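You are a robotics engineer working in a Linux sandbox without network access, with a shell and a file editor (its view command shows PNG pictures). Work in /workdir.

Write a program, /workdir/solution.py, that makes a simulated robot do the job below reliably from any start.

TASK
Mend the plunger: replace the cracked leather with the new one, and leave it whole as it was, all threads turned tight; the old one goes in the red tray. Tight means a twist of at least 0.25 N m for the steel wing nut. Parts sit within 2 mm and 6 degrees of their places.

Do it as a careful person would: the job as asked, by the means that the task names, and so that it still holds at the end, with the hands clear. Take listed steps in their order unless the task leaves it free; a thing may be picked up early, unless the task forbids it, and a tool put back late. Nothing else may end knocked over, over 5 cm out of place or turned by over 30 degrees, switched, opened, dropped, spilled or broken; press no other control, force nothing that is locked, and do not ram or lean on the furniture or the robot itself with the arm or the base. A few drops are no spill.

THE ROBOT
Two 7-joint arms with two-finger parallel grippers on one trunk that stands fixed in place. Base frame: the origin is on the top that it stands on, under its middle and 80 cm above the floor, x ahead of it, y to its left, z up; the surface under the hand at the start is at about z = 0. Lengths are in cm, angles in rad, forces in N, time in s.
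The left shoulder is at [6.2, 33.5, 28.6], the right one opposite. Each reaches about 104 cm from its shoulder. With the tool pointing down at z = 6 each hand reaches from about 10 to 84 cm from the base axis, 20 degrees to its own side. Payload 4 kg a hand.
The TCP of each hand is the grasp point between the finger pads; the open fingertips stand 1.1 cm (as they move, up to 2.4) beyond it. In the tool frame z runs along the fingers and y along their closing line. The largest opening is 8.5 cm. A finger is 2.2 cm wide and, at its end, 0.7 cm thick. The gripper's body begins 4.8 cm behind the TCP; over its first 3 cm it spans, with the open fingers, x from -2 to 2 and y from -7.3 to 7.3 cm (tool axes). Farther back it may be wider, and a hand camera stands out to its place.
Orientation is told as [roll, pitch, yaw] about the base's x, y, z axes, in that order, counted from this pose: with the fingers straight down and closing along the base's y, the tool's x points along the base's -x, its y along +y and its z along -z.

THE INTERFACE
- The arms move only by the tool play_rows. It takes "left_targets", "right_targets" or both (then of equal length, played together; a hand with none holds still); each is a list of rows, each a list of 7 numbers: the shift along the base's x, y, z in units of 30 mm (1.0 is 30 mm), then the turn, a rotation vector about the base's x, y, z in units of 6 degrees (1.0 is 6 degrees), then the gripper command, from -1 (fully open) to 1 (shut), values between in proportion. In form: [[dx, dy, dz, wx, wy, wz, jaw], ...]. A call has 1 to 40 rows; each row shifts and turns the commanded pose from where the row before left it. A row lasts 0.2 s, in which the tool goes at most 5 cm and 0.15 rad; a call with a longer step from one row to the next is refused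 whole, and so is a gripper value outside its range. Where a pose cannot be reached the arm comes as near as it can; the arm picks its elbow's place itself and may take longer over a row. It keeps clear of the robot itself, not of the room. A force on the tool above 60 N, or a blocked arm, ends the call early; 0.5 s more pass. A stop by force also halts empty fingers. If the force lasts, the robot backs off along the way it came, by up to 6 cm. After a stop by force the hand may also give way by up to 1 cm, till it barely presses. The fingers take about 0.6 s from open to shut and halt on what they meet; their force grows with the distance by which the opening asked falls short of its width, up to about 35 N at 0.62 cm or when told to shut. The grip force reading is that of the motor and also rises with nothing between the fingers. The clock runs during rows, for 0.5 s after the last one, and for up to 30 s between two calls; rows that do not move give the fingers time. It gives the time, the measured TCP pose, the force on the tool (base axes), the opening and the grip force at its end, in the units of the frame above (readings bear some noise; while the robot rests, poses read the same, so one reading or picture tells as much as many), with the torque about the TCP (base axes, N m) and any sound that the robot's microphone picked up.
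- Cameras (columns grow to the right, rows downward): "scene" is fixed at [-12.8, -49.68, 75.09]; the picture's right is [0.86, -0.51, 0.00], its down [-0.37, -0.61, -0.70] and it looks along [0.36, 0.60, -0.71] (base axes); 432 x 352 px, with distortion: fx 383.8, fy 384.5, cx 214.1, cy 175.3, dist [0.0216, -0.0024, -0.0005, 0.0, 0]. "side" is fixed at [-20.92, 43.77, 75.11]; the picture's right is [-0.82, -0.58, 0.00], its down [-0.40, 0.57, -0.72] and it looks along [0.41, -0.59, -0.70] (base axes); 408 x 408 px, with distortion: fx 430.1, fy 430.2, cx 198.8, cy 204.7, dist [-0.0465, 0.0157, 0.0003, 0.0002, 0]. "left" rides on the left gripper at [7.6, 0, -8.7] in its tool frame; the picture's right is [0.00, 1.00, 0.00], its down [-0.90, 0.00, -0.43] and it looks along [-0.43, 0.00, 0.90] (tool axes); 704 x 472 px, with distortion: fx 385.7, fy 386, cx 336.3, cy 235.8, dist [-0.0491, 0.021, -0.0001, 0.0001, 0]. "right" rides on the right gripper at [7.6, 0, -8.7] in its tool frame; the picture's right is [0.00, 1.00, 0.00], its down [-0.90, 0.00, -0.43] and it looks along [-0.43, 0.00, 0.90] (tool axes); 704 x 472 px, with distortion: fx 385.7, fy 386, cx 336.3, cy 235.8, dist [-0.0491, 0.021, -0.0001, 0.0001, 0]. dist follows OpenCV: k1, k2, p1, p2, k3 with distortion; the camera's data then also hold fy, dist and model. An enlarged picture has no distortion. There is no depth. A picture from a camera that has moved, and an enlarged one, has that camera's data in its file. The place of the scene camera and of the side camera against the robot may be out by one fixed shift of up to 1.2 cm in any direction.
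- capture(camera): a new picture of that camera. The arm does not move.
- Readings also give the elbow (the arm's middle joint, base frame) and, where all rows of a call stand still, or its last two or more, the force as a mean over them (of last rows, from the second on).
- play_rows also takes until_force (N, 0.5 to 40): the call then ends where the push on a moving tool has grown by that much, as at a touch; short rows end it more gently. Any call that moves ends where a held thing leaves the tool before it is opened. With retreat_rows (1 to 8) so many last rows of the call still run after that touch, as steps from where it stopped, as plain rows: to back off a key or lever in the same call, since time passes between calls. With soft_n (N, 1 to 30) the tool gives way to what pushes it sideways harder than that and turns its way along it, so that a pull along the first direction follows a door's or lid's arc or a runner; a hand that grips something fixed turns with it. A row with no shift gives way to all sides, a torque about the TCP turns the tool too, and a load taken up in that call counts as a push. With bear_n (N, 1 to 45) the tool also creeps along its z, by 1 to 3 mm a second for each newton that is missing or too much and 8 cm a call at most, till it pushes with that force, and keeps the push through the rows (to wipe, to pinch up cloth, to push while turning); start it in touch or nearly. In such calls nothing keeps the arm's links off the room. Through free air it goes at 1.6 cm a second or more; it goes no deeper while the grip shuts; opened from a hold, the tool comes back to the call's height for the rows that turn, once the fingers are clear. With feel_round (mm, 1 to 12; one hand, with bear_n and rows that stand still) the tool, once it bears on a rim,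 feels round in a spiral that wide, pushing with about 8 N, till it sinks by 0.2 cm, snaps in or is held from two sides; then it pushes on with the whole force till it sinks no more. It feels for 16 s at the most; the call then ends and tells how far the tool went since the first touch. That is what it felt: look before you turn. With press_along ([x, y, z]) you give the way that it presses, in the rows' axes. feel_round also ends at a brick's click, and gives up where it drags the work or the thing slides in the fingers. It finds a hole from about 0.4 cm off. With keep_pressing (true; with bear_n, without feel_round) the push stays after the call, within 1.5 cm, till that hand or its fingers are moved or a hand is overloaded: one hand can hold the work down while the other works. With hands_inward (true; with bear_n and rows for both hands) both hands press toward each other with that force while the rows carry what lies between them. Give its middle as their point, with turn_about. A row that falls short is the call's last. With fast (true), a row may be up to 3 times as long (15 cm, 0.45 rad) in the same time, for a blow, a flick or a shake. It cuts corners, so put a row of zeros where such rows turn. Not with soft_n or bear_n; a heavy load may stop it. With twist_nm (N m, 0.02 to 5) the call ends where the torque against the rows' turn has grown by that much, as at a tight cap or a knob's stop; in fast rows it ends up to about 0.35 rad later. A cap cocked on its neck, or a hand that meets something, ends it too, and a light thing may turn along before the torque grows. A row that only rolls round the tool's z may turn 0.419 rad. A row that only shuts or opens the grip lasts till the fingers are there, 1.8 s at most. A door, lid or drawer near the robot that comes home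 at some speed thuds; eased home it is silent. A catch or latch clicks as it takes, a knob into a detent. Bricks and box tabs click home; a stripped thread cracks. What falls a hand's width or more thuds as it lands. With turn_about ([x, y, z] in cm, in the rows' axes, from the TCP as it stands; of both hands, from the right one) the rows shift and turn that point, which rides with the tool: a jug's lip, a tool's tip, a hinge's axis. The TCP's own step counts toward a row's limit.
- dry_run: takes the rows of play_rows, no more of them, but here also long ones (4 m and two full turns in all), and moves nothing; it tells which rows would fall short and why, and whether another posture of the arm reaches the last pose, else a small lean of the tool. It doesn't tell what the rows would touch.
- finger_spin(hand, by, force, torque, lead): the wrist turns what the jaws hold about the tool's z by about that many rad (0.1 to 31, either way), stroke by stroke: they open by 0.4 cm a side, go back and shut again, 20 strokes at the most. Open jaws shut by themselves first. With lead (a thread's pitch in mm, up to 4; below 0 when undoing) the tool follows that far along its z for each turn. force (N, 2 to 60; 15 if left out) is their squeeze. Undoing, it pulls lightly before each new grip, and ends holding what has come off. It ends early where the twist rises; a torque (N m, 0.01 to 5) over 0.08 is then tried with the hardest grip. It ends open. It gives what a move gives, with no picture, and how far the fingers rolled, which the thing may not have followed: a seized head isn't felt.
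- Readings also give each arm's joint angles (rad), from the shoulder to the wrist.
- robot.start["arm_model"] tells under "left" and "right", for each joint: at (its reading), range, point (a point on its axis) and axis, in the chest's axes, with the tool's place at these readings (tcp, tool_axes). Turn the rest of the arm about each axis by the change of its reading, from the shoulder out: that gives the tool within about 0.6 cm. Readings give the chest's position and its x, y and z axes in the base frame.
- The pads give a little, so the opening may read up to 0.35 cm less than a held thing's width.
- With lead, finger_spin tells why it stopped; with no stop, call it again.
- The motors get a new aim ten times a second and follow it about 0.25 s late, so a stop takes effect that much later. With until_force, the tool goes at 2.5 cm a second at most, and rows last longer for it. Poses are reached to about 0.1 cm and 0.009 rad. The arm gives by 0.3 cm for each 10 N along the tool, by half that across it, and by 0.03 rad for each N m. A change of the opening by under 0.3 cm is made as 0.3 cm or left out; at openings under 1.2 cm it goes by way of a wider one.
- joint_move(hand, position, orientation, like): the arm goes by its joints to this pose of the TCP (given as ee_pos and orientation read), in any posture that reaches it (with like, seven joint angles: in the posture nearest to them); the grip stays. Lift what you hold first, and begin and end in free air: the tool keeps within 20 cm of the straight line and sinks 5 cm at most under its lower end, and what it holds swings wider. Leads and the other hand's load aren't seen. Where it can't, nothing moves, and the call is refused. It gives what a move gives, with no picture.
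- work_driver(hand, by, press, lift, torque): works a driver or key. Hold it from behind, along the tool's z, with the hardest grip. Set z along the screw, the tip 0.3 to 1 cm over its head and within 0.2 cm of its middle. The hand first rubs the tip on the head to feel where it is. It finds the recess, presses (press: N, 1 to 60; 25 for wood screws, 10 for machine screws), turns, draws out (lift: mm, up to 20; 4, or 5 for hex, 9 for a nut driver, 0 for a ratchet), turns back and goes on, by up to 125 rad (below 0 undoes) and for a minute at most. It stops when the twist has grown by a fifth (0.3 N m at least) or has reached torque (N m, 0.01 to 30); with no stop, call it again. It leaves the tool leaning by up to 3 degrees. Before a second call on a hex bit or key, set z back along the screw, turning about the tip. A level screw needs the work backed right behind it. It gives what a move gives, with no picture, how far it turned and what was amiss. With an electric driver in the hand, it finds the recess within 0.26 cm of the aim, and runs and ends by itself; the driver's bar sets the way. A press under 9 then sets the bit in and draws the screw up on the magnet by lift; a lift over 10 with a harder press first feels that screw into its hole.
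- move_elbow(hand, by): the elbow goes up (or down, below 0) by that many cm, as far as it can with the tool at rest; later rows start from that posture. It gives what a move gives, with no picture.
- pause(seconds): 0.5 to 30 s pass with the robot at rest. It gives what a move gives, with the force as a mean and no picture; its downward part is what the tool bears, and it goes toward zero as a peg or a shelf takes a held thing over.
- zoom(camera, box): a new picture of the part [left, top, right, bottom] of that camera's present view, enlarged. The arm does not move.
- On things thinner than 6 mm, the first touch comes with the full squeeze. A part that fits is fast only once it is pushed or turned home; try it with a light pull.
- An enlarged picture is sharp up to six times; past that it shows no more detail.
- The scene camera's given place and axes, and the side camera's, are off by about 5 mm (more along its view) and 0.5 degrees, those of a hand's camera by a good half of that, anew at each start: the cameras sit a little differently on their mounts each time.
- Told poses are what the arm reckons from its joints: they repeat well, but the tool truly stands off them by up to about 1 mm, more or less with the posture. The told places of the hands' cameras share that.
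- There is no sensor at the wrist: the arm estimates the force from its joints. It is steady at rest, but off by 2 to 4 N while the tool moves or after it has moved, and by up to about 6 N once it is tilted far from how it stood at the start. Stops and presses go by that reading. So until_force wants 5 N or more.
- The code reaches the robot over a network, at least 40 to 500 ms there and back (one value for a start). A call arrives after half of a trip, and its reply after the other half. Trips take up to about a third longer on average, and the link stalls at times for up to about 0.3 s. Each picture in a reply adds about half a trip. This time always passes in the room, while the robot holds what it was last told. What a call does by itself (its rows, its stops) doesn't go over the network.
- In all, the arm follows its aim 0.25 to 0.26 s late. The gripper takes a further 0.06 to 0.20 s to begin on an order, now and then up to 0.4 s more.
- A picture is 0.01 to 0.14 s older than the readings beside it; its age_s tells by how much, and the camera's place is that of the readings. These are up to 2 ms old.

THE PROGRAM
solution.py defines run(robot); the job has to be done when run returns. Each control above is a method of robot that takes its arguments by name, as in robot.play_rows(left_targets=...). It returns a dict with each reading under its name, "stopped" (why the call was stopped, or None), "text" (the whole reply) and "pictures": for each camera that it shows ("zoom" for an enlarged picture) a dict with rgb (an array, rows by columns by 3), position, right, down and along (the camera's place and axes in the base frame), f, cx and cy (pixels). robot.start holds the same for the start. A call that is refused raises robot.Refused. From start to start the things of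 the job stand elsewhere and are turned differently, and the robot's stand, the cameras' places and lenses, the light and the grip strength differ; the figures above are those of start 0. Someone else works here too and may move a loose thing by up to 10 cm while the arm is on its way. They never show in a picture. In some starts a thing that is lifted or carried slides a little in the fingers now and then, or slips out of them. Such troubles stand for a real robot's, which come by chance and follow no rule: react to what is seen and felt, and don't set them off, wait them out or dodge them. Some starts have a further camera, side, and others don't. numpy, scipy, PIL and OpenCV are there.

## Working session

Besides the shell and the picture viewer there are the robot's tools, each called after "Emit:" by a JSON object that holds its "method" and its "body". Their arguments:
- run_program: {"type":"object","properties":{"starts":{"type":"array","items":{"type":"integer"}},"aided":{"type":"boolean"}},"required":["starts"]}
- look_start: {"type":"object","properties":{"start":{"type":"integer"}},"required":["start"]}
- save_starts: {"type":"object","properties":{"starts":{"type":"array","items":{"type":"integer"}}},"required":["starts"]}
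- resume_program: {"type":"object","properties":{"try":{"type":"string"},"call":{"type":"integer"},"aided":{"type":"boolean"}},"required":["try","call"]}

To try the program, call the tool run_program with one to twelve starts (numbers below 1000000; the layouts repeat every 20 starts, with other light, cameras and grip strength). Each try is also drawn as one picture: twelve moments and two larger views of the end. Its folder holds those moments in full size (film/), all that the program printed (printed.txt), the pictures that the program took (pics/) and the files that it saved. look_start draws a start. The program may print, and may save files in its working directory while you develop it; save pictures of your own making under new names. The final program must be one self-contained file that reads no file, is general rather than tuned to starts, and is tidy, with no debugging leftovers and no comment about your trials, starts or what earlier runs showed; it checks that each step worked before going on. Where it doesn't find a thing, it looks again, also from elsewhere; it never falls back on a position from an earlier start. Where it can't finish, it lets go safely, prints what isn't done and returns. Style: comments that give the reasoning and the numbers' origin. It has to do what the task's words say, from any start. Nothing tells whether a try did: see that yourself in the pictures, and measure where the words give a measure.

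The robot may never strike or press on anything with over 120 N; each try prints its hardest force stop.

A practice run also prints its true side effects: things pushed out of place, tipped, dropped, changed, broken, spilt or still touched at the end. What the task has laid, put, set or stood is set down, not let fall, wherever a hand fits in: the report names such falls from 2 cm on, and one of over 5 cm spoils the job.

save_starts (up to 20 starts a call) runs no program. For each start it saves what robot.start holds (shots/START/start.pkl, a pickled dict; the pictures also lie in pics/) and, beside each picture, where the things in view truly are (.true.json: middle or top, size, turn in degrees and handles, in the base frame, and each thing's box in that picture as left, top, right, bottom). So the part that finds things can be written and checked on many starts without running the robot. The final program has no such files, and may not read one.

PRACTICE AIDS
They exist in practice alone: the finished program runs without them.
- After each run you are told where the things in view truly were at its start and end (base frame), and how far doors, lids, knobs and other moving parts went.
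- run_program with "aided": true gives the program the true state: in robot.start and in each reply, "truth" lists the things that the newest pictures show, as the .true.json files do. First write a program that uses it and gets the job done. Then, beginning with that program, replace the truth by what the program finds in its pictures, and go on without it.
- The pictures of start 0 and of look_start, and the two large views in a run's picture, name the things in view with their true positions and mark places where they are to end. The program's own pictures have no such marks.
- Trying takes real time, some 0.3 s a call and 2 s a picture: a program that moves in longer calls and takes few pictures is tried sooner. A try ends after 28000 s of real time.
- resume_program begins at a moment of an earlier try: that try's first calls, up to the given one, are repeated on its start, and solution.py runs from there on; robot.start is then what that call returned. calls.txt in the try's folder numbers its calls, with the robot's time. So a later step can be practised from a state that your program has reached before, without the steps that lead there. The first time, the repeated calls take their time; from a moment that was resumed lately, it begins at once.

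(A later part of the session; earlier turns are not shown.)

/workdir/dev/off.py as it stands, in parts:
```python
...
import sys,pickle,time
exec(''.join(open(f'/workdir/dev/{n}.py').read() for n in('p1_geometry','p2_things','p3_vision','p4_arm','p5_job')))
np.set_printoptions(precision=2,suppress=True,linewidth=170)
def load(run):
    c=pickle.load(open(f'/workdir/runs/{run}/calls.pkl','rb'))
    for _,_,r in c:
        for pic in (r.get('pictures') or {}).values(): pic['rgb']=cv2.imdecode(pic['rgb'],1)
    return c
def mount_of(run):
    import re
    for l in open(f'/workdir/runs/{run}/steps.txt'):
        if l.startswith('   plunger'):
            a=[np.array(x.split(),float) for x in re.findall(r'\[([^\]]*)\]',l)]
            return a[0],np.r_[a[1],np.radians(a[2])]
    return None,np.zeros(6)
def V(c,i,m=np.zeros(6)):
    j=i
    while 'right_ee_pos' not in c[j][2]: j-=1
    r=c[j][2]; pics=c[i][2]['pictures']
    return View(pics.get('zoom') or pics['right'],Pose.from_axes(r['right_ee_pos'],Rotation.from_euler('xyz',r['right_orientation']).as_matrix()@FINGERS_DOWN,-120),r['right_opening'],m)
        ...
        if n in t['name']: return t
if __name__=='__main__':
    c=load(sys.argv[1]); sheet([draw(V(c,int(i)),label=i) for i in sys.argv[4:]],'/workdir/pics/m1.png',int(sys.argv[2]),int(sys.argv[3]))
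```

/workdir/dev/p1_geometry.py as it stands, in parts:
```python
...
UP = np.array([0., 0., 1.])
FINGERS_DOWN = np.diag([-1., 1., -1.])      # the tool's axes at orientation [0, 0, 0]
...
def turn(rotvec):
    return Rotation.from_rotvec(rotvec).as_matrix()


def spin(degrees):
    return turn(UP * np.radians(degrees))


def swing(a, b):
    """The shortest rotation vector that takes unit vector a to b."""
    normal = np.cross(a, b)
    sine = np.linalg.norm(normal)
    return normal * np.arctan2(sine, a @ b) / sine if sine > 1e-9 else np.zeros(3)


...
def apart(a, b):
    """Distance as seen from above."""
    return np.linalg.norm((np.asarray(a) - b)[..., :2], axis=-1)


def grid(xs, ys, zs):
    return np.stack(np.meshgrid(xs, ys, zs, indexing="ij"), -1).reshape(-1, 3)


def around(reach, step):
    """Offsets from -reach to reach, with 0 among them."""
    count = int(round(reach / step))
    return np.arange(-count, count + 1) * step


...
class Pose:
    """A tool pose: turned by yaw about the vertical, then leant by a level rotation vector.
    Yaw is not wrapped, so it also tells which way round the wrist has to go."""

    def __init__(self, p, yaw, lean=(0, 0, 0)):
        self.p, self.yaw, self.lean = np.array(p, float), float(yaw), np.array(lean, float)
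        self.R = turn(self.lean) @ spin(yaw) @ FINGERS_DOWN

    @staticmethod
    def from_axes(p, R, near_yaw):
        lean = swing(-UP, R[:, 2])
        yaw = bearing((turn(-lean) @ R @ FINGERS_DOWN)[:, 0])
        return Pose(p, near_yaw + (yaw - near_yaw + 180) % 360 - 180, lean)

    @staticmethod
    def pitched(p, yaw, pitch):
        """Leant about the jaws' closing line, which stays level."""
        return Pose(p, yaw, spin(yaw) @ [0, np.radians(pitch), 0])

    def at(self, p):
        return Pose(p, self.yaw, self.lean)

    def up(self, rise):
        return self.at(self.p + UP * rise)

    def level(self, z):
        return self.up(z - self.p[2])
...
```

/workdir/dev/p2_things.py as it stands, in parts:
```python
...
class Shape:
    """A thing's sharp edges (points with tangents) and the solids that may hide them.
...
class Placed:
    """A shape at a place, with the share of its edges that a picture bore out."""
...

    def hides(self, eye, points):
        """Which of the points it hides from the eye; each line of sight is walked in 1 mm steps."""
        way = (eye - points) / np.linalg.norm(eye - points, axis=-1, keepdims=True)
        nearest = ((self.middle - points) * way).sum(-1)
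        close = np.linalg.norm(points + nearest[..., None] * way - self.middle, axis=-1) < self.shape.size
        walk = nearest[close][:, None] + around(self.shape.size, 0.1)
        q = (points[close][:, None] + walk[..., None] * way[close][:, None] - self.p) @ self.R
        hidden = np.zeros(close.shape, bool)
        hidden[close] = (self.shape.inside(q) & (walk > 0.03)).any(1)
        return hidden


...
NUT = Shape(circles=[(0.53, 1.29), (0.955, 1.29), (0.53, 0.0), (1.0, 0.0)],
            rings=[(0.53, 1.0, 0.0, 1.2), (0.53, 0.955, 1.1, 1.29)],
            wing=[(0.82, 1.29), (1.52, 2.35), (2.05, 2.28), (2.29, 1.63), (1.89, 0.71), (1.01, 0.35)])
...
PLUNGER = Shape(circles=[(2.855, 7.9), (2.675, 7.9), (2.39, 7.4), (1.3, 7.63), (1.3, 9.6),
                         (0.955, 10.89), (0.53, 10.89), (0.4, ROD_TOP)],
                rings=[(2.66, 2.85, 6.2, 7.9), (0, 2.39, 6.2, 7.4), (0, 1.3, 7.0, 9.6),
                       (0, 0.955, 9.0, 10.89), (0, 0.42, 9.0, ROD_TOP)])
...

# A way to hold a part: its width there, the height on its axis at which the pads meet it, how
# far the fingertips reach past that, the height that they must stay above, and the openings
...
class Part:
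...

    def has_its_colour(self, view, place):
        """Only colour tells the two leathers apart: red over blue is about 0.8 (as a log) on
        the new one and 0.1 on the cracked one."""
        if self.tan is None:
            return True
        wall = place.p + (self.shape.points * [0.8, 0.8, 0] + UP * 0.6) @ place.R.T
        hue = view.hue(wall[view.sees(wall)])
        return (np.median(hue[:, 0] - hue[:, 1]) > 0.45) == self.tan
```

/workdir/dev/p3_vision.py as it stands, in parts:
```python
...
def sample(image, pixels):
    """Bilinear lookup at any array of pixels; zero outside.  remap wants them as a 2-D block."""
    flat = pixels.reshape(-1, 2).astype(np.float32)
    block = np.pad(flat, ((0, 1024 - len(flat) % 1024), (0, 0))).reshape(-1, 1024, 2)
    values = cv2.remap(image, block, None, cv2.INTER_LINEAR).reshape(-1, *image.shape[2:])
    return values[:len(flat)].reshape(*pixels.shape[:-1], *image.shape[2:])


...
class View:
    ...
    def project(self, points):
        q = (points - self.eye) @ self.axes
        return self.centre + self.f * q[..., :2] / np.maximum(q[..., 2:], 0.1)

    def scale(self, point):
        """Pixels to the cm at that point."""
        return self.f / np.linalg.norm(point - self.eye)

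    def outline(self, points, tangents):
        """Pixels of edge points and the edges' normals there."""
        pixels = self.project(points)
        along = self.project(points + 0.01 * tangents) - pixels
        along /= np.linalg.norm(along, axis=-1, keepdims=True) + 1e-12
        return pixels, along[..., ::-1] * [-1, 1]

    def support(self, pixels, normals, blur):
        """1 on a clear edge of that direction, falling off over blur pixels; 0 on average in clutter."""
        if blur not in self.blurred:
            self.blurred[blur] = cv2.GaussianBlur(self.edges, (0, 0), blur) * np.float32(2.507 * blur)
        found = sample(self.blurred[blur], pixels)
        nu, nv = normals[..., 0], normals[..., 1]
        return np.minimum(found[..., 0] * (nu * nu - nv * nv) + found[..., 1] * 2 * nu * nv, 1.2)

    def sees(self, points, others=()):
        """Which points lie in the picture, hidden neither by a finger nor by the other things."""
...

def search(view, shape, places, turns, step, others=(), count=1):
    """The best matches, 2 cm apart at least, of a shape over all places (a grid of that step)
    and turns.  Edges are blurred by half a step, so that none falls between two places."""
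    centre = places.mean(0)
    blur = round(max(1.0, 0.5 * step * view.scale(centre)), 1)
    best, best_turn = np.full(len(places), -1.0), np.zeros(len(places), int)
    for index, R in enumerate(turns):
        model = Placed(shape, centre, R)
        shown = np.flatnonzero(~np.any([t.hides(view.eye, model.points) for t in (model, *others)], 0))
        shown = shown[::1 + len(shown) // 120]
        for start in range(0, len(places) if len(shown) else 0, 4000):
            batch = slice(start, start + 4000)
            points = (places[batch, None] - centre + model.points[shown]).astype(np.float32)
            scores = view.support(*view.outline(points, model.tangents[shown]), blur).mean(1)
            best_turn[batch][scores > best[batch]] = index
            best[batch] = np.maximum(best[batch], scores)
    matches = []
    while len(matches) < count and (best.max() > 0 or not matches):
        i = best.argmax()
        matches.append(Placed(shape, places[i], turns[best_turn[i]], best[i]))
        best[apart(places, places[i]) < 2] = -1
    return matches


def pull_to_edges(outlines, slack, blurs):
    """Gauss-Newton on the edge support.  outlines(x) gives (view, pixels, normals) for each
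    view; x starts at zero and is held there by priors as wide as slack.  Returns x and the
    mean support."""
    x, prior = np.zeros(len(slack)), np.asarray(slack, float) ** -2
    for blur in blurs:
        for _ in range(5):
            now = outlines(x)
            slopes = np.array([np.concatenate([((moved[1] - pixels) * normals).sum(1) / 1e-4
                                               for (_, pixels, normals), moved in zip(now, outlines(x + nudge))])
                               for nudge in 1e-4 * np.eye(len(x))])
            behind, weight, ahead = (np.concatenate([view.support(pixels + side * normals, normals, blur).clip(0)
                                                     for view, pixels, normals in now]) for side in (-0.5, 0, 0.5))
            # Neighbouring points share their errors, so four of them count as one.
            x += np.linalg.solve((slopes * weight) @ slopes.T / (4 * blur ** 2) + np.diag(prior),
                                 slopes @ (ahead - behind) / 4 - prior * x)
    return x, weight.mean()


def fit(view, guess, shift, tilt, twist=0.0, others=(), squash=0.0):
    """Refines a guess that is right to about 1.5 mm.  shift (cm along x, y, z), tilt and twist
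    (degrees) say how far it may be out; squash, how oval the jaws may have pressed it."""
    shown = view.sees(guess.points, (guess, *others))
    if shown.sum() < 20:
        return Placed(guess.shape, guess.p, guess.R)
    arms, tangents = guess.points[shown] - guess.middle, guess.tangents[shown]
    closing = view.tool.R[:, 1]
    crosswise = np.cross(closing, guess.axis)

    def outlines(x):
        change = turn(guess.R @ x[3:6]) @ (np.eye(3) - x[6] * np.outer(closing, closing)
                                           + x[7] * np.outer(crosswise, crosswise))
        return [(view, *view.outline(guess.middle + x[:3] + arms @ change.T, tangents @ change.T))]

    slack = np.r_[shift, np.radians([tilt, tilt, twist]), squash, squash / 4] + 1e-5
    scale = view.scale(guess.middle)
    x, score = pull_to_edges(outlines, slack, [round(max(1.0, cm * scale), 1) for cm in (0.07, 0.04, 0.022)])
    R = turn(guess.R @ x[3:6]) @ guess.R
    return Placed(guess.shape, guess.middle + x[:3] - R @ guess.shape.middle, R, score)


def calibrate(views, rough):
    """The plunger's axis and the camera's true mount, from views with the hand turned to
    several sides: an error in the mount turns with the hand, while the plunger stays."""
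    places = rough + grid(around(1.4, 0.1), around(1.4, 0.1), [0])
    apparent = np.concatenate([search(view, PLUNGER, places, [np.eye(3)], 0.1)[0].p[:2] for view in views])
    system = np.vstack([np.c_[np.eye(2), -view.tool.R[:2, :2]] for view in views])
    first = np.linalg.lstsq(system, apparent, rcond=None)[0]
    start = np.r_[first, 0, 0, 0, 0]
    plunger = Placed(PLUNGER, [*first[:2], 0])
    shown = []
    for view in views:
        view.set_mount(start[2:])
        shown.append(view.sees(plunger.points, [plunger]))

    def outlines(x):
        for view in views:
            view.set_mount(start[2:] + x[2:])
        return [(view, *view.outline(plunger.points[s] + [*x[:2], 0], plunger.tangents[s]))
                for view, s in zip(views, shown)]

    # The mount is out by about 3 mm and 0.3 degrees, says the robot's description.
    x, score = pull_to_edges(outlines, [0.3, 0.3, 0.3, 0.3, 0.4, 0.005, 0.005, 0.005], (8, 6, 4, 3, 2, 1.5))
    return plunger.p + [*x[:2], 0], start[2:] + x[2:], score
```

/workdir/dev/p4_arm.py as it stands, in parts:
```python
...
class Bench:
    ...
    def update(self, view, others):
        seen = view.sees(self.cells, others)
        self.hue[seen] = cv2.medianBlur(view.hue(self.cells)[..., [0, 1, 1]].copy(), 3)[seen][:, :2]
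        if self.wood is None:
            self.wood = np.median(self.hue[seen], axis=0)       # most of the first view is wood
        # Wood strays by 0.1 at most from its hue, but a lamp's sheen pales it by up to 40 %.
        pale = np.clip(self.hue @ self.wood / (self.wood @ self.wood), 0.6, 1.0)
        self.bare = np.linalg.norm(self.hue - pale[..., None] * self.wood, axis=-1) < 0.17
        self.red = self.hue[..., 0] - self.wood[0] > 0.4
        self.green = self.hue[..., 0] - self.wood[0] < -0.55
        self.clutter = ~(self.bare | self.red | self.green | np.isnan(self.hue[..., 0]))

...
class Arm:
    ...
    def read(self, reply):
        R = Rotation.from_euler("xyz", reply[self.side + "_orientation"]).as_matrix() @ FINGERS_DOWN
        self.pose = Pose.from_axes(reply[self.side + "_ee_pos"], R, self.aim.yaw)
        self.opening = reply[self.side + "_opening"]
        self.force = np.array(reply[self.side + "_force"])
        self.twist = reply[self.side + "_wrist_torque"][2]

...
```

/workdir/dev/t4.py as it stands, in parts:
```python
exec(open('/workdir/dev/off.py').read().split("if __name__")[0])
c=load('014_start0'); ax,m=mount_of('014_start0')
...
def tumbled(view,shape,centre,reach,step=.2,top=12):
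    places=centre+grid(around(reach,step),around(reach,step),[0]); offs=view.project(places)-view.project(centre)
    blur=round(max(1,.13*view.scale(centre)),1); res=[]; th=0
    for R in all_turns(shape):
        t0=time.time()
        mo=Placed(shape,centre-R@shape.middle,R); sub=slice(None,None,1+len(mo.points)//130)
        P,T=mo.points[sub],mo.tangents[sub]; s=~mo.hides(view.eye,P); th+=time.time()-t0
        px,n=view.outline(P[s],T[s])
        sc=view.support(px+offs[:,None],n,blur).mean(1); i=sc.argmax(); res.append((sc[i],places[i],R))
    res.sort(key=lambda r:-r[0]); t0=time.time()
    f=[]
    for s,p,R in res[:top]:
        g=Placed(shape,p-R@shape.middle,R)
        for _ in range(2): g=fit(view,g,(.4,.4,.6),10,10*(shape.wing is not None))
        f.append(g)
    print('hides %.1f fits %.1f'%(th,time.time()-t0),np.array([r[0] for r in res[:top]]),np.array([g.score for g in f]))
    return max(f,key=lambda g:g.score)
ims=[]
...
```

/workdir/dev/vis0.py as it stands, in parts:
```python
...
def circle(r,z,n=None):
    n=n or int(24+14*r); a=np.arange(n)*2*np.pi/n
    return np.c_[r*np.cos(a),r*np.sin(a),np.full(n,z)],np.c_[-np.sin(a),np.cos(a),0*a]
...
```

View /workdir/pics/m1.png

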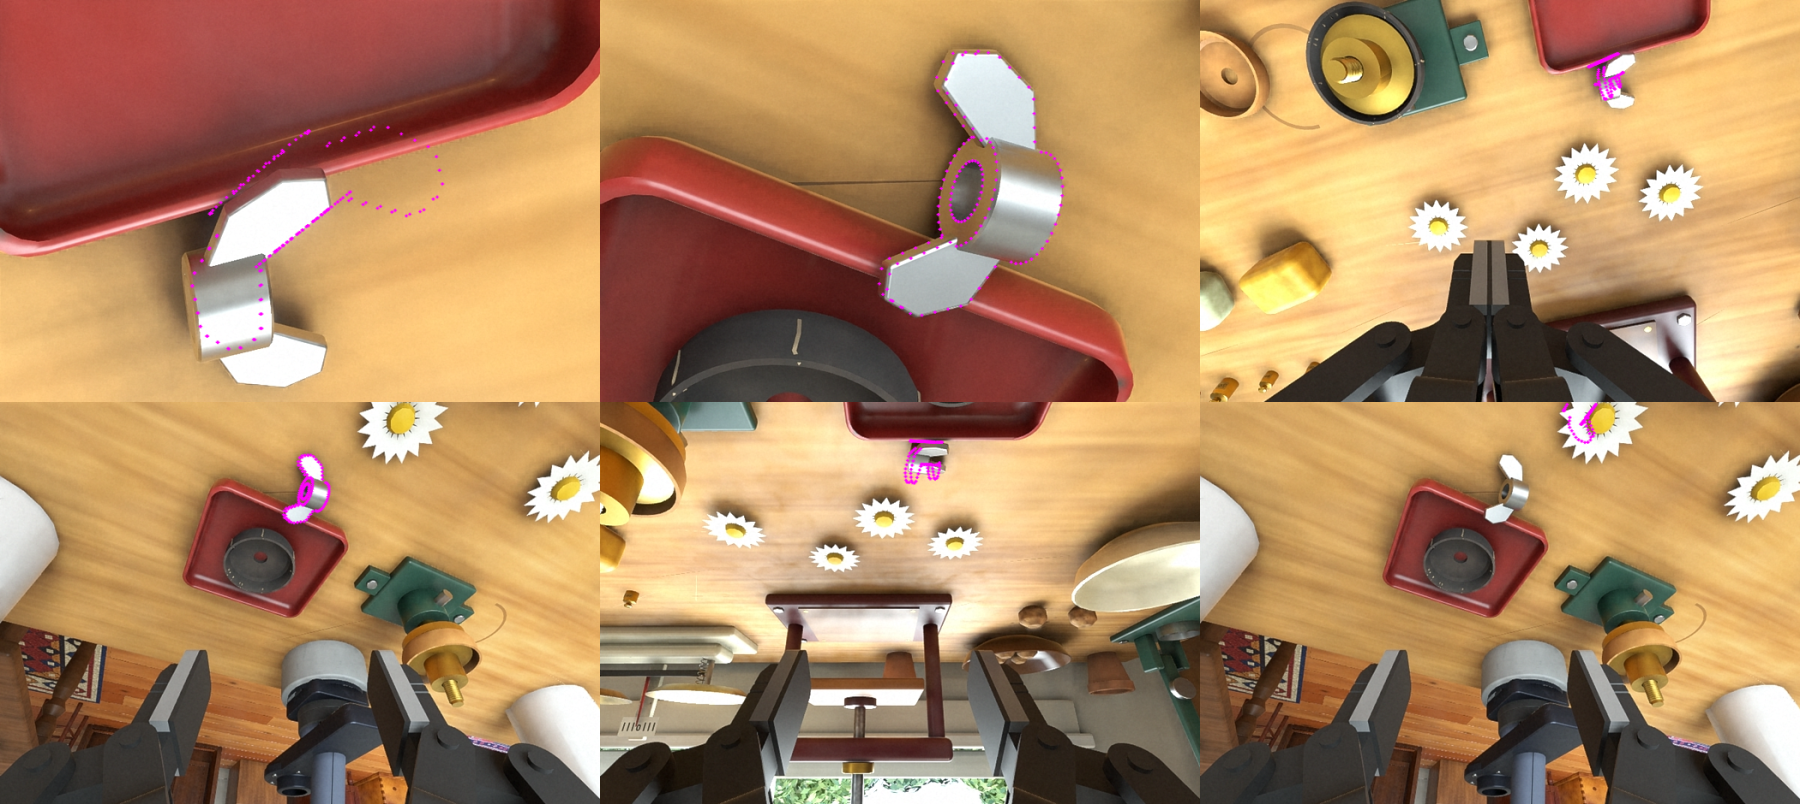

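```bash
cd /workdir && python - <<'E'
s=open('dev/t4.py').read()
s=s.replace("sc=view.support(px+offs[:,None],n,blur).mean(1);","sup=view.support(px+offs[:,None],n,blur); a=np.arctan2(n[:,1],n[:,0]); W=np.cos(a[:,None]-np.arange(4)*np.pi/4)**6; sc=np.sqrt((sup@W/(W.sum(0)+2)).clip(0)).mean(1)**2;")
s=s.replace("top=12","top=60").replace("np.array([r[0] for r in res[:top]]),np.array([g.score for g in f]))","np.array([r[0] for r in res[:5]]),'ranks',np.argsort([-g.score for g in f])[:6],np.sort([g.score for g in f])[::-1][:12])")
open('dev/t4.py','w').write(s)
E
python dev/t4.py
```

```text
hides 0.8 fits 1.3 [0.59 0.58 0.58 0.56 0.55] ranks [ 0 10  2  5  1 22] [0.6  0.53 0.53 0.52 0.46 0.45 0.45 0.45 0.45 0.44 0.41 0.39]
56 [19.33 12.81  0.7 ] 71.02858618450198 0.5971419679809441 [ 0.9   0.14 -0.42] bottom -0.62 3.2s
hides 0.8 fits 1.3 [0.75 0.73 0.62 0.62 0.61] ranks [1 0 6 2 8 4] [0.84 0.84 0.84 0.84 0.84 0.84 0.84 0.84 0.84 0.84 0.84 0.84]
155 [19.09 12.43  1.1 ] 78.17923118796402 0.8438131812722087 [ 0.86  0.11 -0.49] bottom -0.12 3.1s
hides 0.8 fits 1.2 [0.39 0.35 0.34 0.34 0.33] ranks [15 21  5 23  1  0] [0.53 0.51 0.51 0.51 0.5  0.5  0.5  0.49 0.47 0.47 0.45 0.44]
52 [19.26 12.7   0.85] 73.8516519527345 0.5251177195199973 [ 0.88  0.12 -0.45] bottom -0.43 3.0s
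hides 0.8 fits 1.3 [0.5  0.48 0.48 0.46 0.43] ranks [ 3 22 44  0  9  7] [0.63 0.63 0.63 0.62 0.62 0.62 0.62 0.62 0.62 0.62 0.62 0.62]
157 [19.09 12.41  0.98] 78.40248663869428 0.625583333926452 [ 0.87  0.1  -0.47] bottom -0.23 3.0s
hides 0.8 fits 1.3 [0.33 0.32 0.32 0.32 0.31] ranks [ 0  6 11  5  2 49] [0.51 0.5  0.5  0.5  0.49 0.44 0.43 0.43 0.43 0.42 0.42 0.42]
165 [19.64 12.5   0.88] 79.42024206368254 0.5099983006369803 [ 0.91  0.05 -0.4 ] bottom -0.31 3.1s
hides 0.8 fits 1.2 [0.33 0.31 0.29 0.29 0.28] ranks [23 19  7 22 29  0] [0.62 0.43 0.3  0.29 0.28 0.27 0.27 0.27 0.27 0.27 0.27 0.27]
157 [26.58  9.98  1.09] 90.75719271785806 0.6207869064549173 [0.07 0.35 0.93] bottom -1.08 3.1s
```

```bash
cd /workdir && cat > dev/t5.py <<'E'
exec(open('/workdir/dev/t4.py').read().split("ims=[]")[0])
v=V(c,155,m); g=tumbled(v,NUT,np.array([19,12.5,1.2]),.6); ims=[]
for i in (155,56):
    v=V(c,i,m); im=cv2.resize(v.rgb[:,:,::-1],None,fx=2,fy=2,interpolation=cv2.INTER_CUBIC)
    for u in v.project(g.points[v.sees(g.points,[g])]): cv2.circle(im,(int((u[0]*2+.5)*16),int((u[1]*2+.5)*16)),30,(255,0,255),-1,cv2.LINE_AA,4)
    u=(v.project(g.middle)*2).astype(int); im=cv2.copyMakeBorder(im,400,400,400,400,0)[u[1]:u[1]+800,u[0]:u[0]+800]; ims.append(im)
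cv2.imwrite('/workdir/pics/m1.png',np.hstack(ims))
E
python dev/t5.py
```

```text
hides 0.8 fits 1.3 [0.73 0.72 0.68 0.66 0.66] ranks [1 0 7 4 5 3] [0.84 0.84 0.84 0.84 0.84 0.84 0.84 0.84 0.84 0.84 0.84 0.84]
```

View /workdir/pics/m1.png

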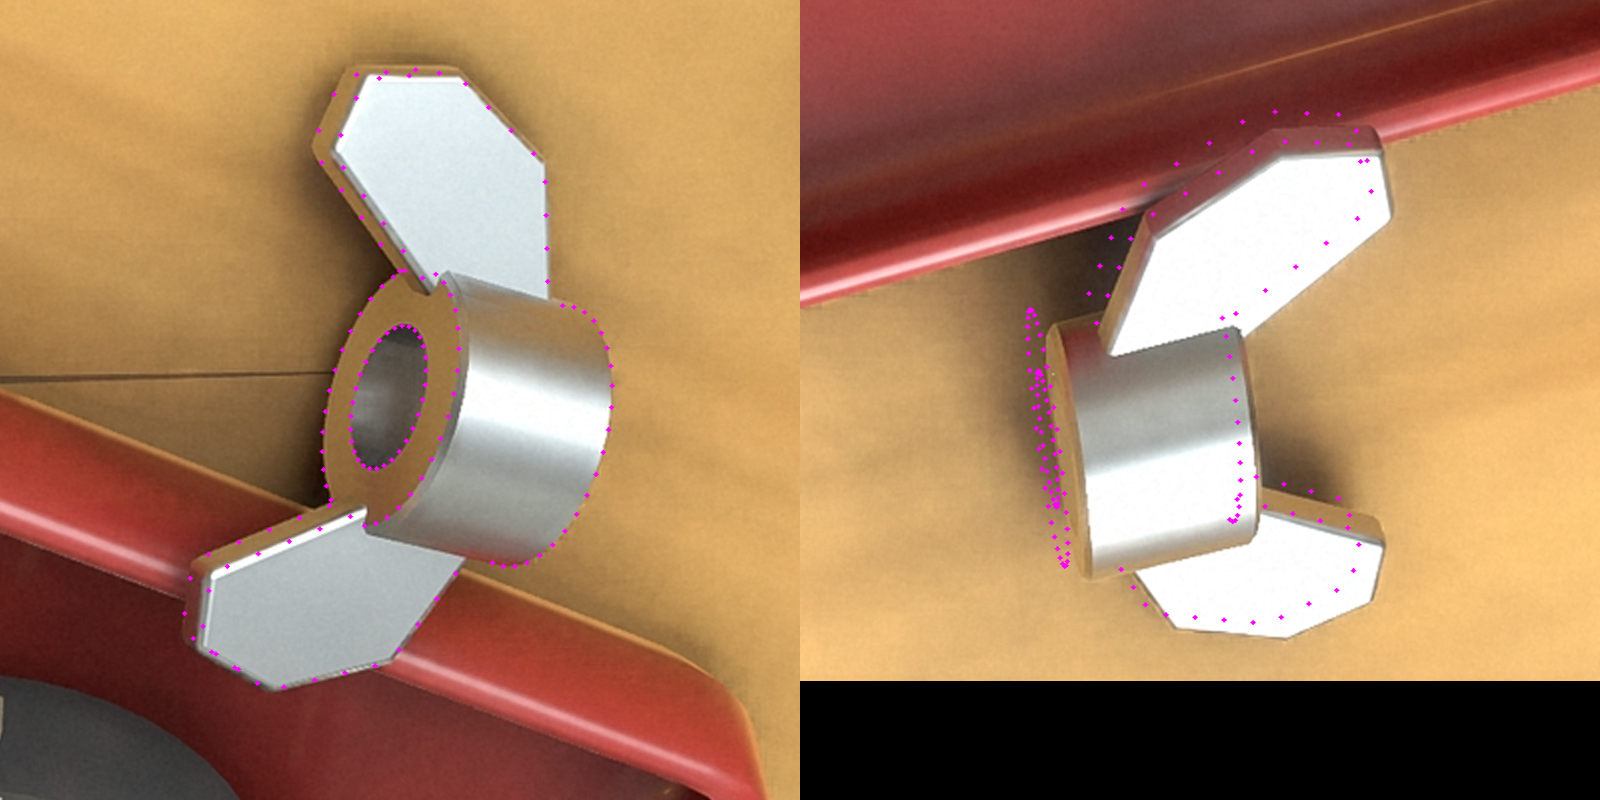

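```bash
cd /workdir && python dev/off.py 014_start0 3 600 3 6 24 93 157 12 && grep -n "^[0-9]* .* zoom" runs/014_start0/calls.txt | head -12 | tr '\n' ';'
```

```text
3:3 11.2 s zoom;6:6 13.6 s zoom;9:9 17.4 s zoom;12:12 19.9 s zoom;15:15 22.5 s zoom;18:18 25.7 s zoom;21:21 28.2 s zoom;24:24 34.3 s zoom;25:25 35.1 s zoom;26:26 35.9 s zoom;27:27 36.2 s zoom;28:28 36.5 s zoom;
```

View /workdir/pics/m1.png

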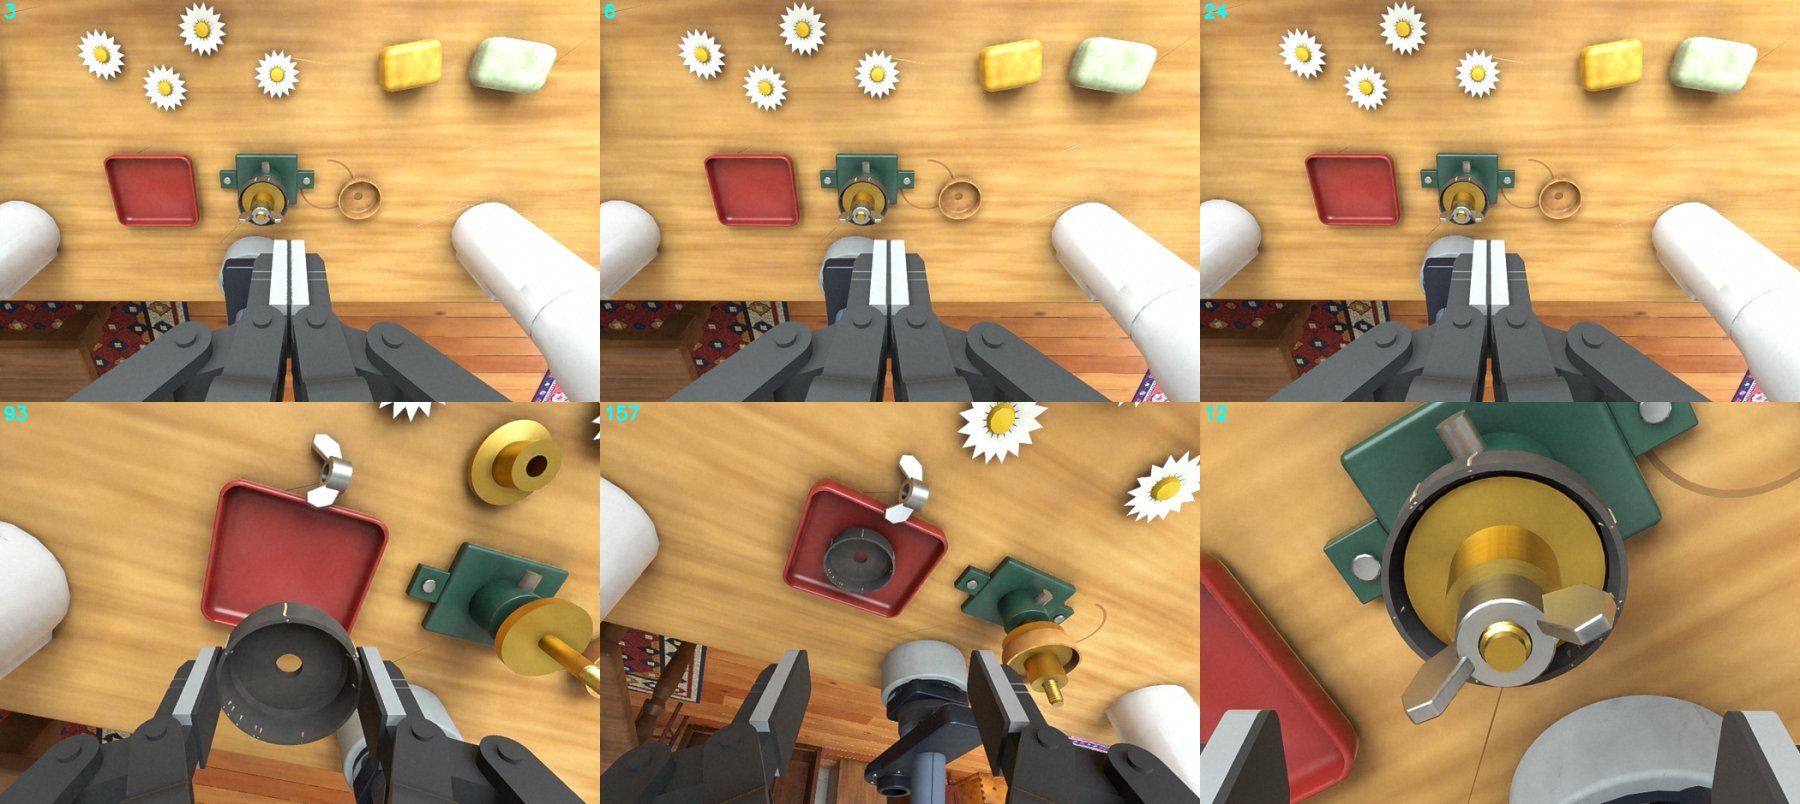

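```bash
cd /workdir && cat > dev/t6.py <<'E'
exec(open('/workdir/dev/off.py').read().split("if __name__")[0])
c=load('014_start0'); ax,m=mount_of('014_start0')
vs=[V(c,i,m) for i in (9,12,15,18,21,93,157,52,165)]
ims=[]
# orthophotos at several heights: sharp where the height is right
for z in (0.5,0.7,0.9,1.2,2.5,3.2):
    g=ax+grid(np.linspace(7,-7,420),np.linspace(7,-7,420),[z]).reshape(420,420,3); acc=np.zeros((420,420,3)); w=np.zeros((420,420,1))+1e-6
    for v in vs:
        s=v.sees(g,[Placed(Shape(circles=[(2.9,5.5),(2.9,12)],rings=[(0,2.9,5.5,8),(0,1.4,0,11.2)]),ax)])[...,None]; acc+=sample(v.rgb,v.project(g))*s; w+=s
    im=(acc/w).astype(np.uint8)[:,:,::-1].copy()
    for k in range(0,420,30): cv2.line(im,(k,0),(k,8),(255,255,0)); cv2.line(im,(0,k),(8,k),(255,255,0))
    cv2.putText(im,str(z),(20,30),0,.7,(255,0,0),2); ims.append(im)
cv2.imwrite('/workdir/pics/m1.png',np.vstack([np.hstack(ims[:3]),np.hstack(ims[3:])]))
E
python dev/t6.py
```

```text
(no output)
```

View /workdir/pics/m1.png

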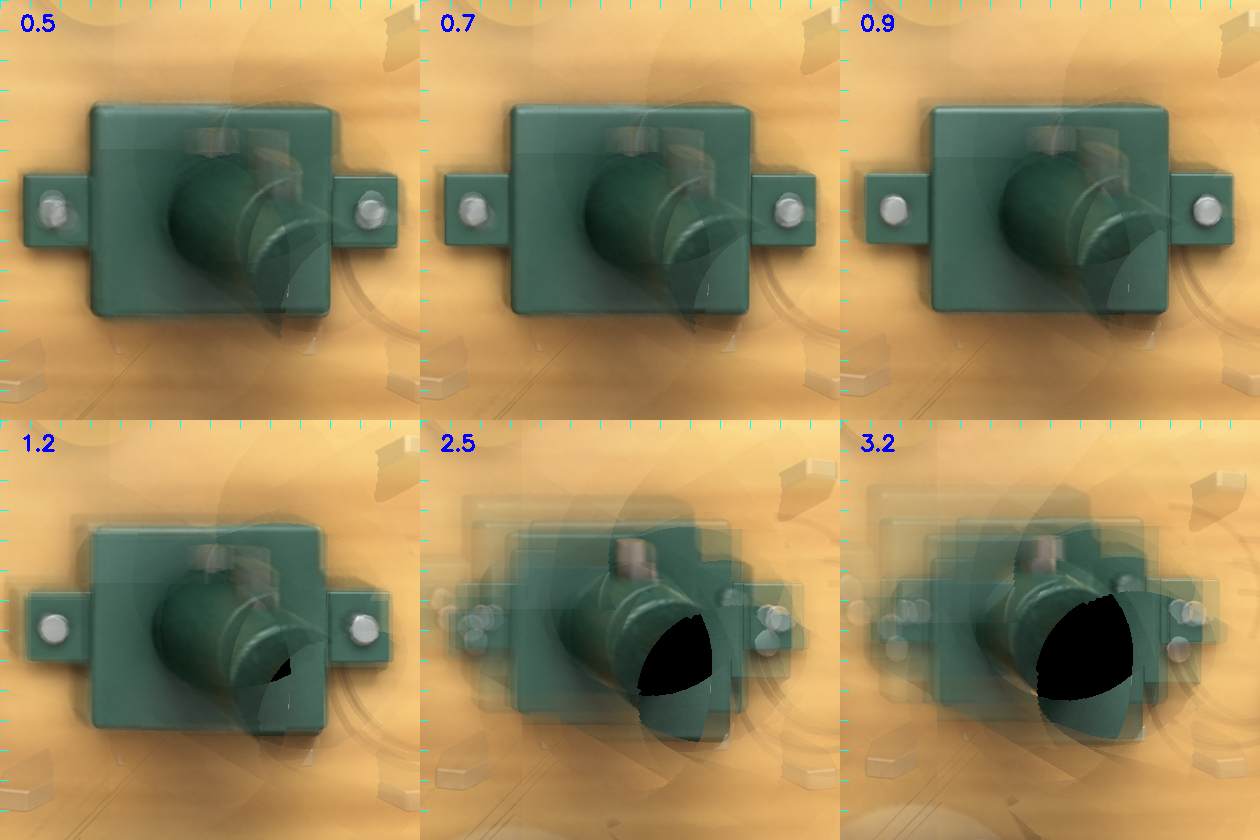

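```bash
cd /workdir && cp -r dev /tmp/dev_v1 && python - <<'E'
def sub(p,a,b,n=1):
    s=open(p).read(); assert s.count(a)>=1,(p,a[:60]); open(p,'w').write(s.replace(a,b) if n==0 else s.replace(a,b,n))
def between(p,a,b,new):
    s=open(p).read(); i=s.index(a); j=s.index(b,i) if b else len(s); open(p,'w').write(s[:i]+new+s[j:])
P1,P2,P3,P4,P5=[f'dev/{n}.py' for n in('p1_geometry','p2_things','p3_vision','p4_arm','p5_job')]
between(P1,'    @staticmethod\n    def pitched','    def at(','''    @staticmethod
    def leaning(p, yaw, roll, pitch):
        """With the jaws' closing line rolled off the level, and pitched about that line."""
        R = Rotation.from_euler("ZXY", [yaw, roll, pitch], degrees=True).as_matrix() @ FINGERS_DOWN
        return Pose.from_axes(p, R, yaw)

''')
between(P2,'    def hides(self, eye','    def hides(self, eye','''    @staticmethod
    def about(shape, middle, R=np.eye(3), score=0.0):
        return Placed(shape, middle - R @ shape.middle, R, score)

    def pillars(self):
        """Standing cylinders (x, y, radius, top) that cover it."""
        if self.tilt < 5 and self.shape.wing is None:
            return [(*self.p[:2], outer, self.p[2] + top) for _, outer, _, top in self.shape.rings]
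        return [(x, y, 0.2, z) for x, y, z in self.points[::3]]

''')
between(P2,'# A way to hold a part','    def has_its_colour','''# A way to hold a part: the lines (in its own axes) along which the jaws may close, its width
# there, the height on its axis at which the pads meet it, how far the fingertips reach past that,
# the height that they must stay above, and the openings to come in with and to ask for.
Grip = namedtuple("Grip", "lines width height depth shoulder opening squeeze")


def across(bearings):
    return [sign * spin(a)[:, 0] for a in bearings for sign in (1, -1)]


# The pads' friction on the nut carries only about 0.3 N m.  Held across its hub, the wings
# come up against the fingers' edges, which carry well over 1 N m.  Opened to 5.6 cm, the
# fingers clear the 4.6 cm wings all round.
NUT_HUB = Grip(across([90, 75, 105]), 2.0, 0.8, 0.5, None, 5.6, 0.0)
NUT_WING_TIPS = Grip(across([0]), 4.6, 1.6, 0.8, None, 6.2, 0.0)
NUT_FACES = Grip([UP, -UP], 1.7, 0.85, 0.6, None, 3.6, 0.0)
SPREADER_HUB = Grip(across(range(0, 180, 15)), 2.6, 2.3, 0.8, 1.05, 4.5, 0.0)
SPREADER_DISC = Grip(across(range(0, 180, 15)), 4.8, 0.55, 0.6, None, 6.4, 0.0)
SPREADER_FACES = Grip([UP, -UP], 3.0, 1.5, 0.3, None, 5.0, 0.0)
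# Asked for 4.8 cm, the jaws hold a leather with about 18 N and press it only slightly oval.
LEATHER_WALL = Grip(across(range(0, 180, 15)), 5.7, 1.15, 0.7, None, 7.0, 4.8)
LEATHER_FACES = Grip([UP, -UP], 1.7, 0.85, -1.2, None, 3.7, 1.2)


class Part:
    """A loose part, and what is known of it.  rests: the turns, as (tilt about x, roll about its
    axis), in which it tends to lie after a fall."""

    def __init__(self, name, shape, seat, grips, rests, tan=None):
        self.name, self.shape, self.seat, self.grips, self.tan = name, shape, seat, grips, tan
        self.rests = [turn(np.radians([tilt, 0, 0])) @ spin(roll) for tilt, roll in rests]
        self.place = None           # where it was last seen; None while held or lost
        self.fell = False           # it came to that place by a fall, not by being set down
        self.misses = 0             # tries in a row to take it that came to nothing

    def turns(self, rest, reach=180, step=7.5):
        """The turns about the vertical that make it look different in that rest."""
        if abs(rest[2, 2]) > 0.99:
            reach = 0 if self.shape.wing is None else min(reach, 90)
        return [spin(yaw) @ rest for yaw in around(reach, step)]

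    def all_turns(self):
        """Turns about 15 degrees apart: 200 axes along a golden spiral, and rolls about each."""
        index = np.arange(200) + 0.5
        axes = [spin(137.5 * i) @ [np.sqrt(1 - z * z), 0, z] for i, z in zip(index, 1 - index / 100)]
        rolls = [0] if self.shape.wing is None else range(0, 180, 15)
        return [turn(swing(UP, axis)) @ spin(roll) for axis in axes for roll in rolls]

''')
between(P3,'def search(view','def pull_to_edges','''def match(view, shape, middles, turns, step, others=()):
    """How well a shape matches, for each turn and each place of its middle (a grid of that step).
    Edges are blurred by half a step, so that none falls between two places."""
    scores = np.zeros((len(turns), len(middles)))
    # Within a 10 cm tile the shape shows much the same edges.
    tiles = (middles[:, :2] - middles[:, :2].min(0)) // 10 @ [100, 1]
    for tile in np.unique(tiles):
        places = middles[tiles == tile]
        centre = places.mean(0)
        blur = round(max(1.0, 0.5 * step * view.scale(centre)), 1)
        shifts = ((places - centre) @ view.axes).astype(np.float32)[:, None]
        for index, R in enumerate(turns):
            model, some = Placed.about(shape, centre, R), slice(None, None, 1 + len(shape.points) // 150)
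            points, tangents = model.points[some], model.tangents[some]
            shown = ~np.any([thing.hides(view.eye, points) for thing in (model, *others)], 0)
            _, normals = view.outline(points[shown], tangents[shown])
            q = shifts + ((points[shown] - view.eye) @ view.axes).astype(np.float32)
            support = view.support(view.centre + view.f * q[..., :2] / q[..., 2:].clip(0.1), normals, blur)
            # Edges of four directions are scored apart and all count, so that a straight rim
            # nearby cannot pass for a part seen edge-on.
            weights = np.cos(np.arctan2(normals[:, 1:], normals[:, :1]) - np.arange(4) * np.pi / 4) ** 6
            scores[index, tiles == tile] = np.sqrt((support @ weights / (weights.sum(0) + 2)).clip(0)).mean(1) ** 2
    return scores


def search(view, shape, middles, turns, step, others=()):
    """Yields the matches from the best one down, each 2 cm at least from those before."""
    scores = match(view, shape, middles, turns, step, others)
    best = scores.max(0)
    while best.max() >= 0:
        i = best.argmax()
        yield Placed.about(shape, middles[i], turns[scores[:, i].argmax()], best[i])
        best[apart(middles, middles[i]) < 2] = -1


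''')
sub(P3,'''    shown = view.sees(guess.points, (guess, *others))
    if shown.sum() < 20:''','''    facing = ~guess.hides(view.eye, guess.points)
    shown = facing & view.sees(guess.points, others)
    if shown.sum() < 20:''')
sub(P3,'''    R = turn(guess.R @ x[3:6]) @ guess.R
    return Placed(guess.shape, guess.middle + x[:3] - R @ guess.shape.middle, R, score)
''','''    # The few edges of a thing that is mostly hidden would fit almost anywhere, and count for less.
    return Placed.about(guess.shape, guess.middle + x[:3], turn(guess.R @ x[3:6]) @ guess.R,
                        score * min(1, shown.sum() / facing.sum() / 0.6))
''')
sub(P3,'''    places = rough + grid(around(1.4, 0.1), around(1.4, 0.1), [0])
    apparent = np.concatenate([search(view, PLUNGER, places, [np.eye(3)], 0.1)[0].p[:2] for view in views])''',
'''    middles = rough + PLUNGER.middle + grid(around(1.4, 0.1), around(1.4, 0.1), [0])
    apparent = np.concatenate([next(search(view, PLUNGER, middles, [np.eye(3)], 0.1)).p[:2] for view in views])''')
sub(P4,'''        seen = view.sees(self.cells, others)
''','''        # Under a flat line of sight, tall things would cover too much of the top.
        seen = view.sees(self.cells, others) & (apart(self.cells, view.eye) < 1.3 * view.eye[2])
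''')
E
grep -n "search(" dev/p5_job.py
```

```text
168:        rough = search(view, part.shape, places, part.turns(guess.R, 90 if guess.tilt < 10 else 15), 0.1, others)[0]
179:        rough = search(view, part.shape, places, part.turns(np.eye(3)), 0.1, self.in_the_way(part))[0]
191:                     for guess in (expected, search(view, part.shape, places, turns, 0.1, others)[0],
192:                                   search(view, part.shape, expected.p[None], part.turns(expected.R, 45), 0.1)[0])),
211:                guesses = search(view, part.shape, self.bench.cells[marked] - UP * lying.bottom,
226:                rough = search(view, TRAY, places, [spin(a) for a in range(0, 180, 5)], Bench.STEP, others)[0]
239:            rough = search(view, PLUNGER, places, [np.eye(3)], Bench.STEP)[0]
445:        found = fit(view, search(view, ROD_END, places, [np.eye(3)], 0.03)[0], (0.05, 0.05, 0), 0)
```

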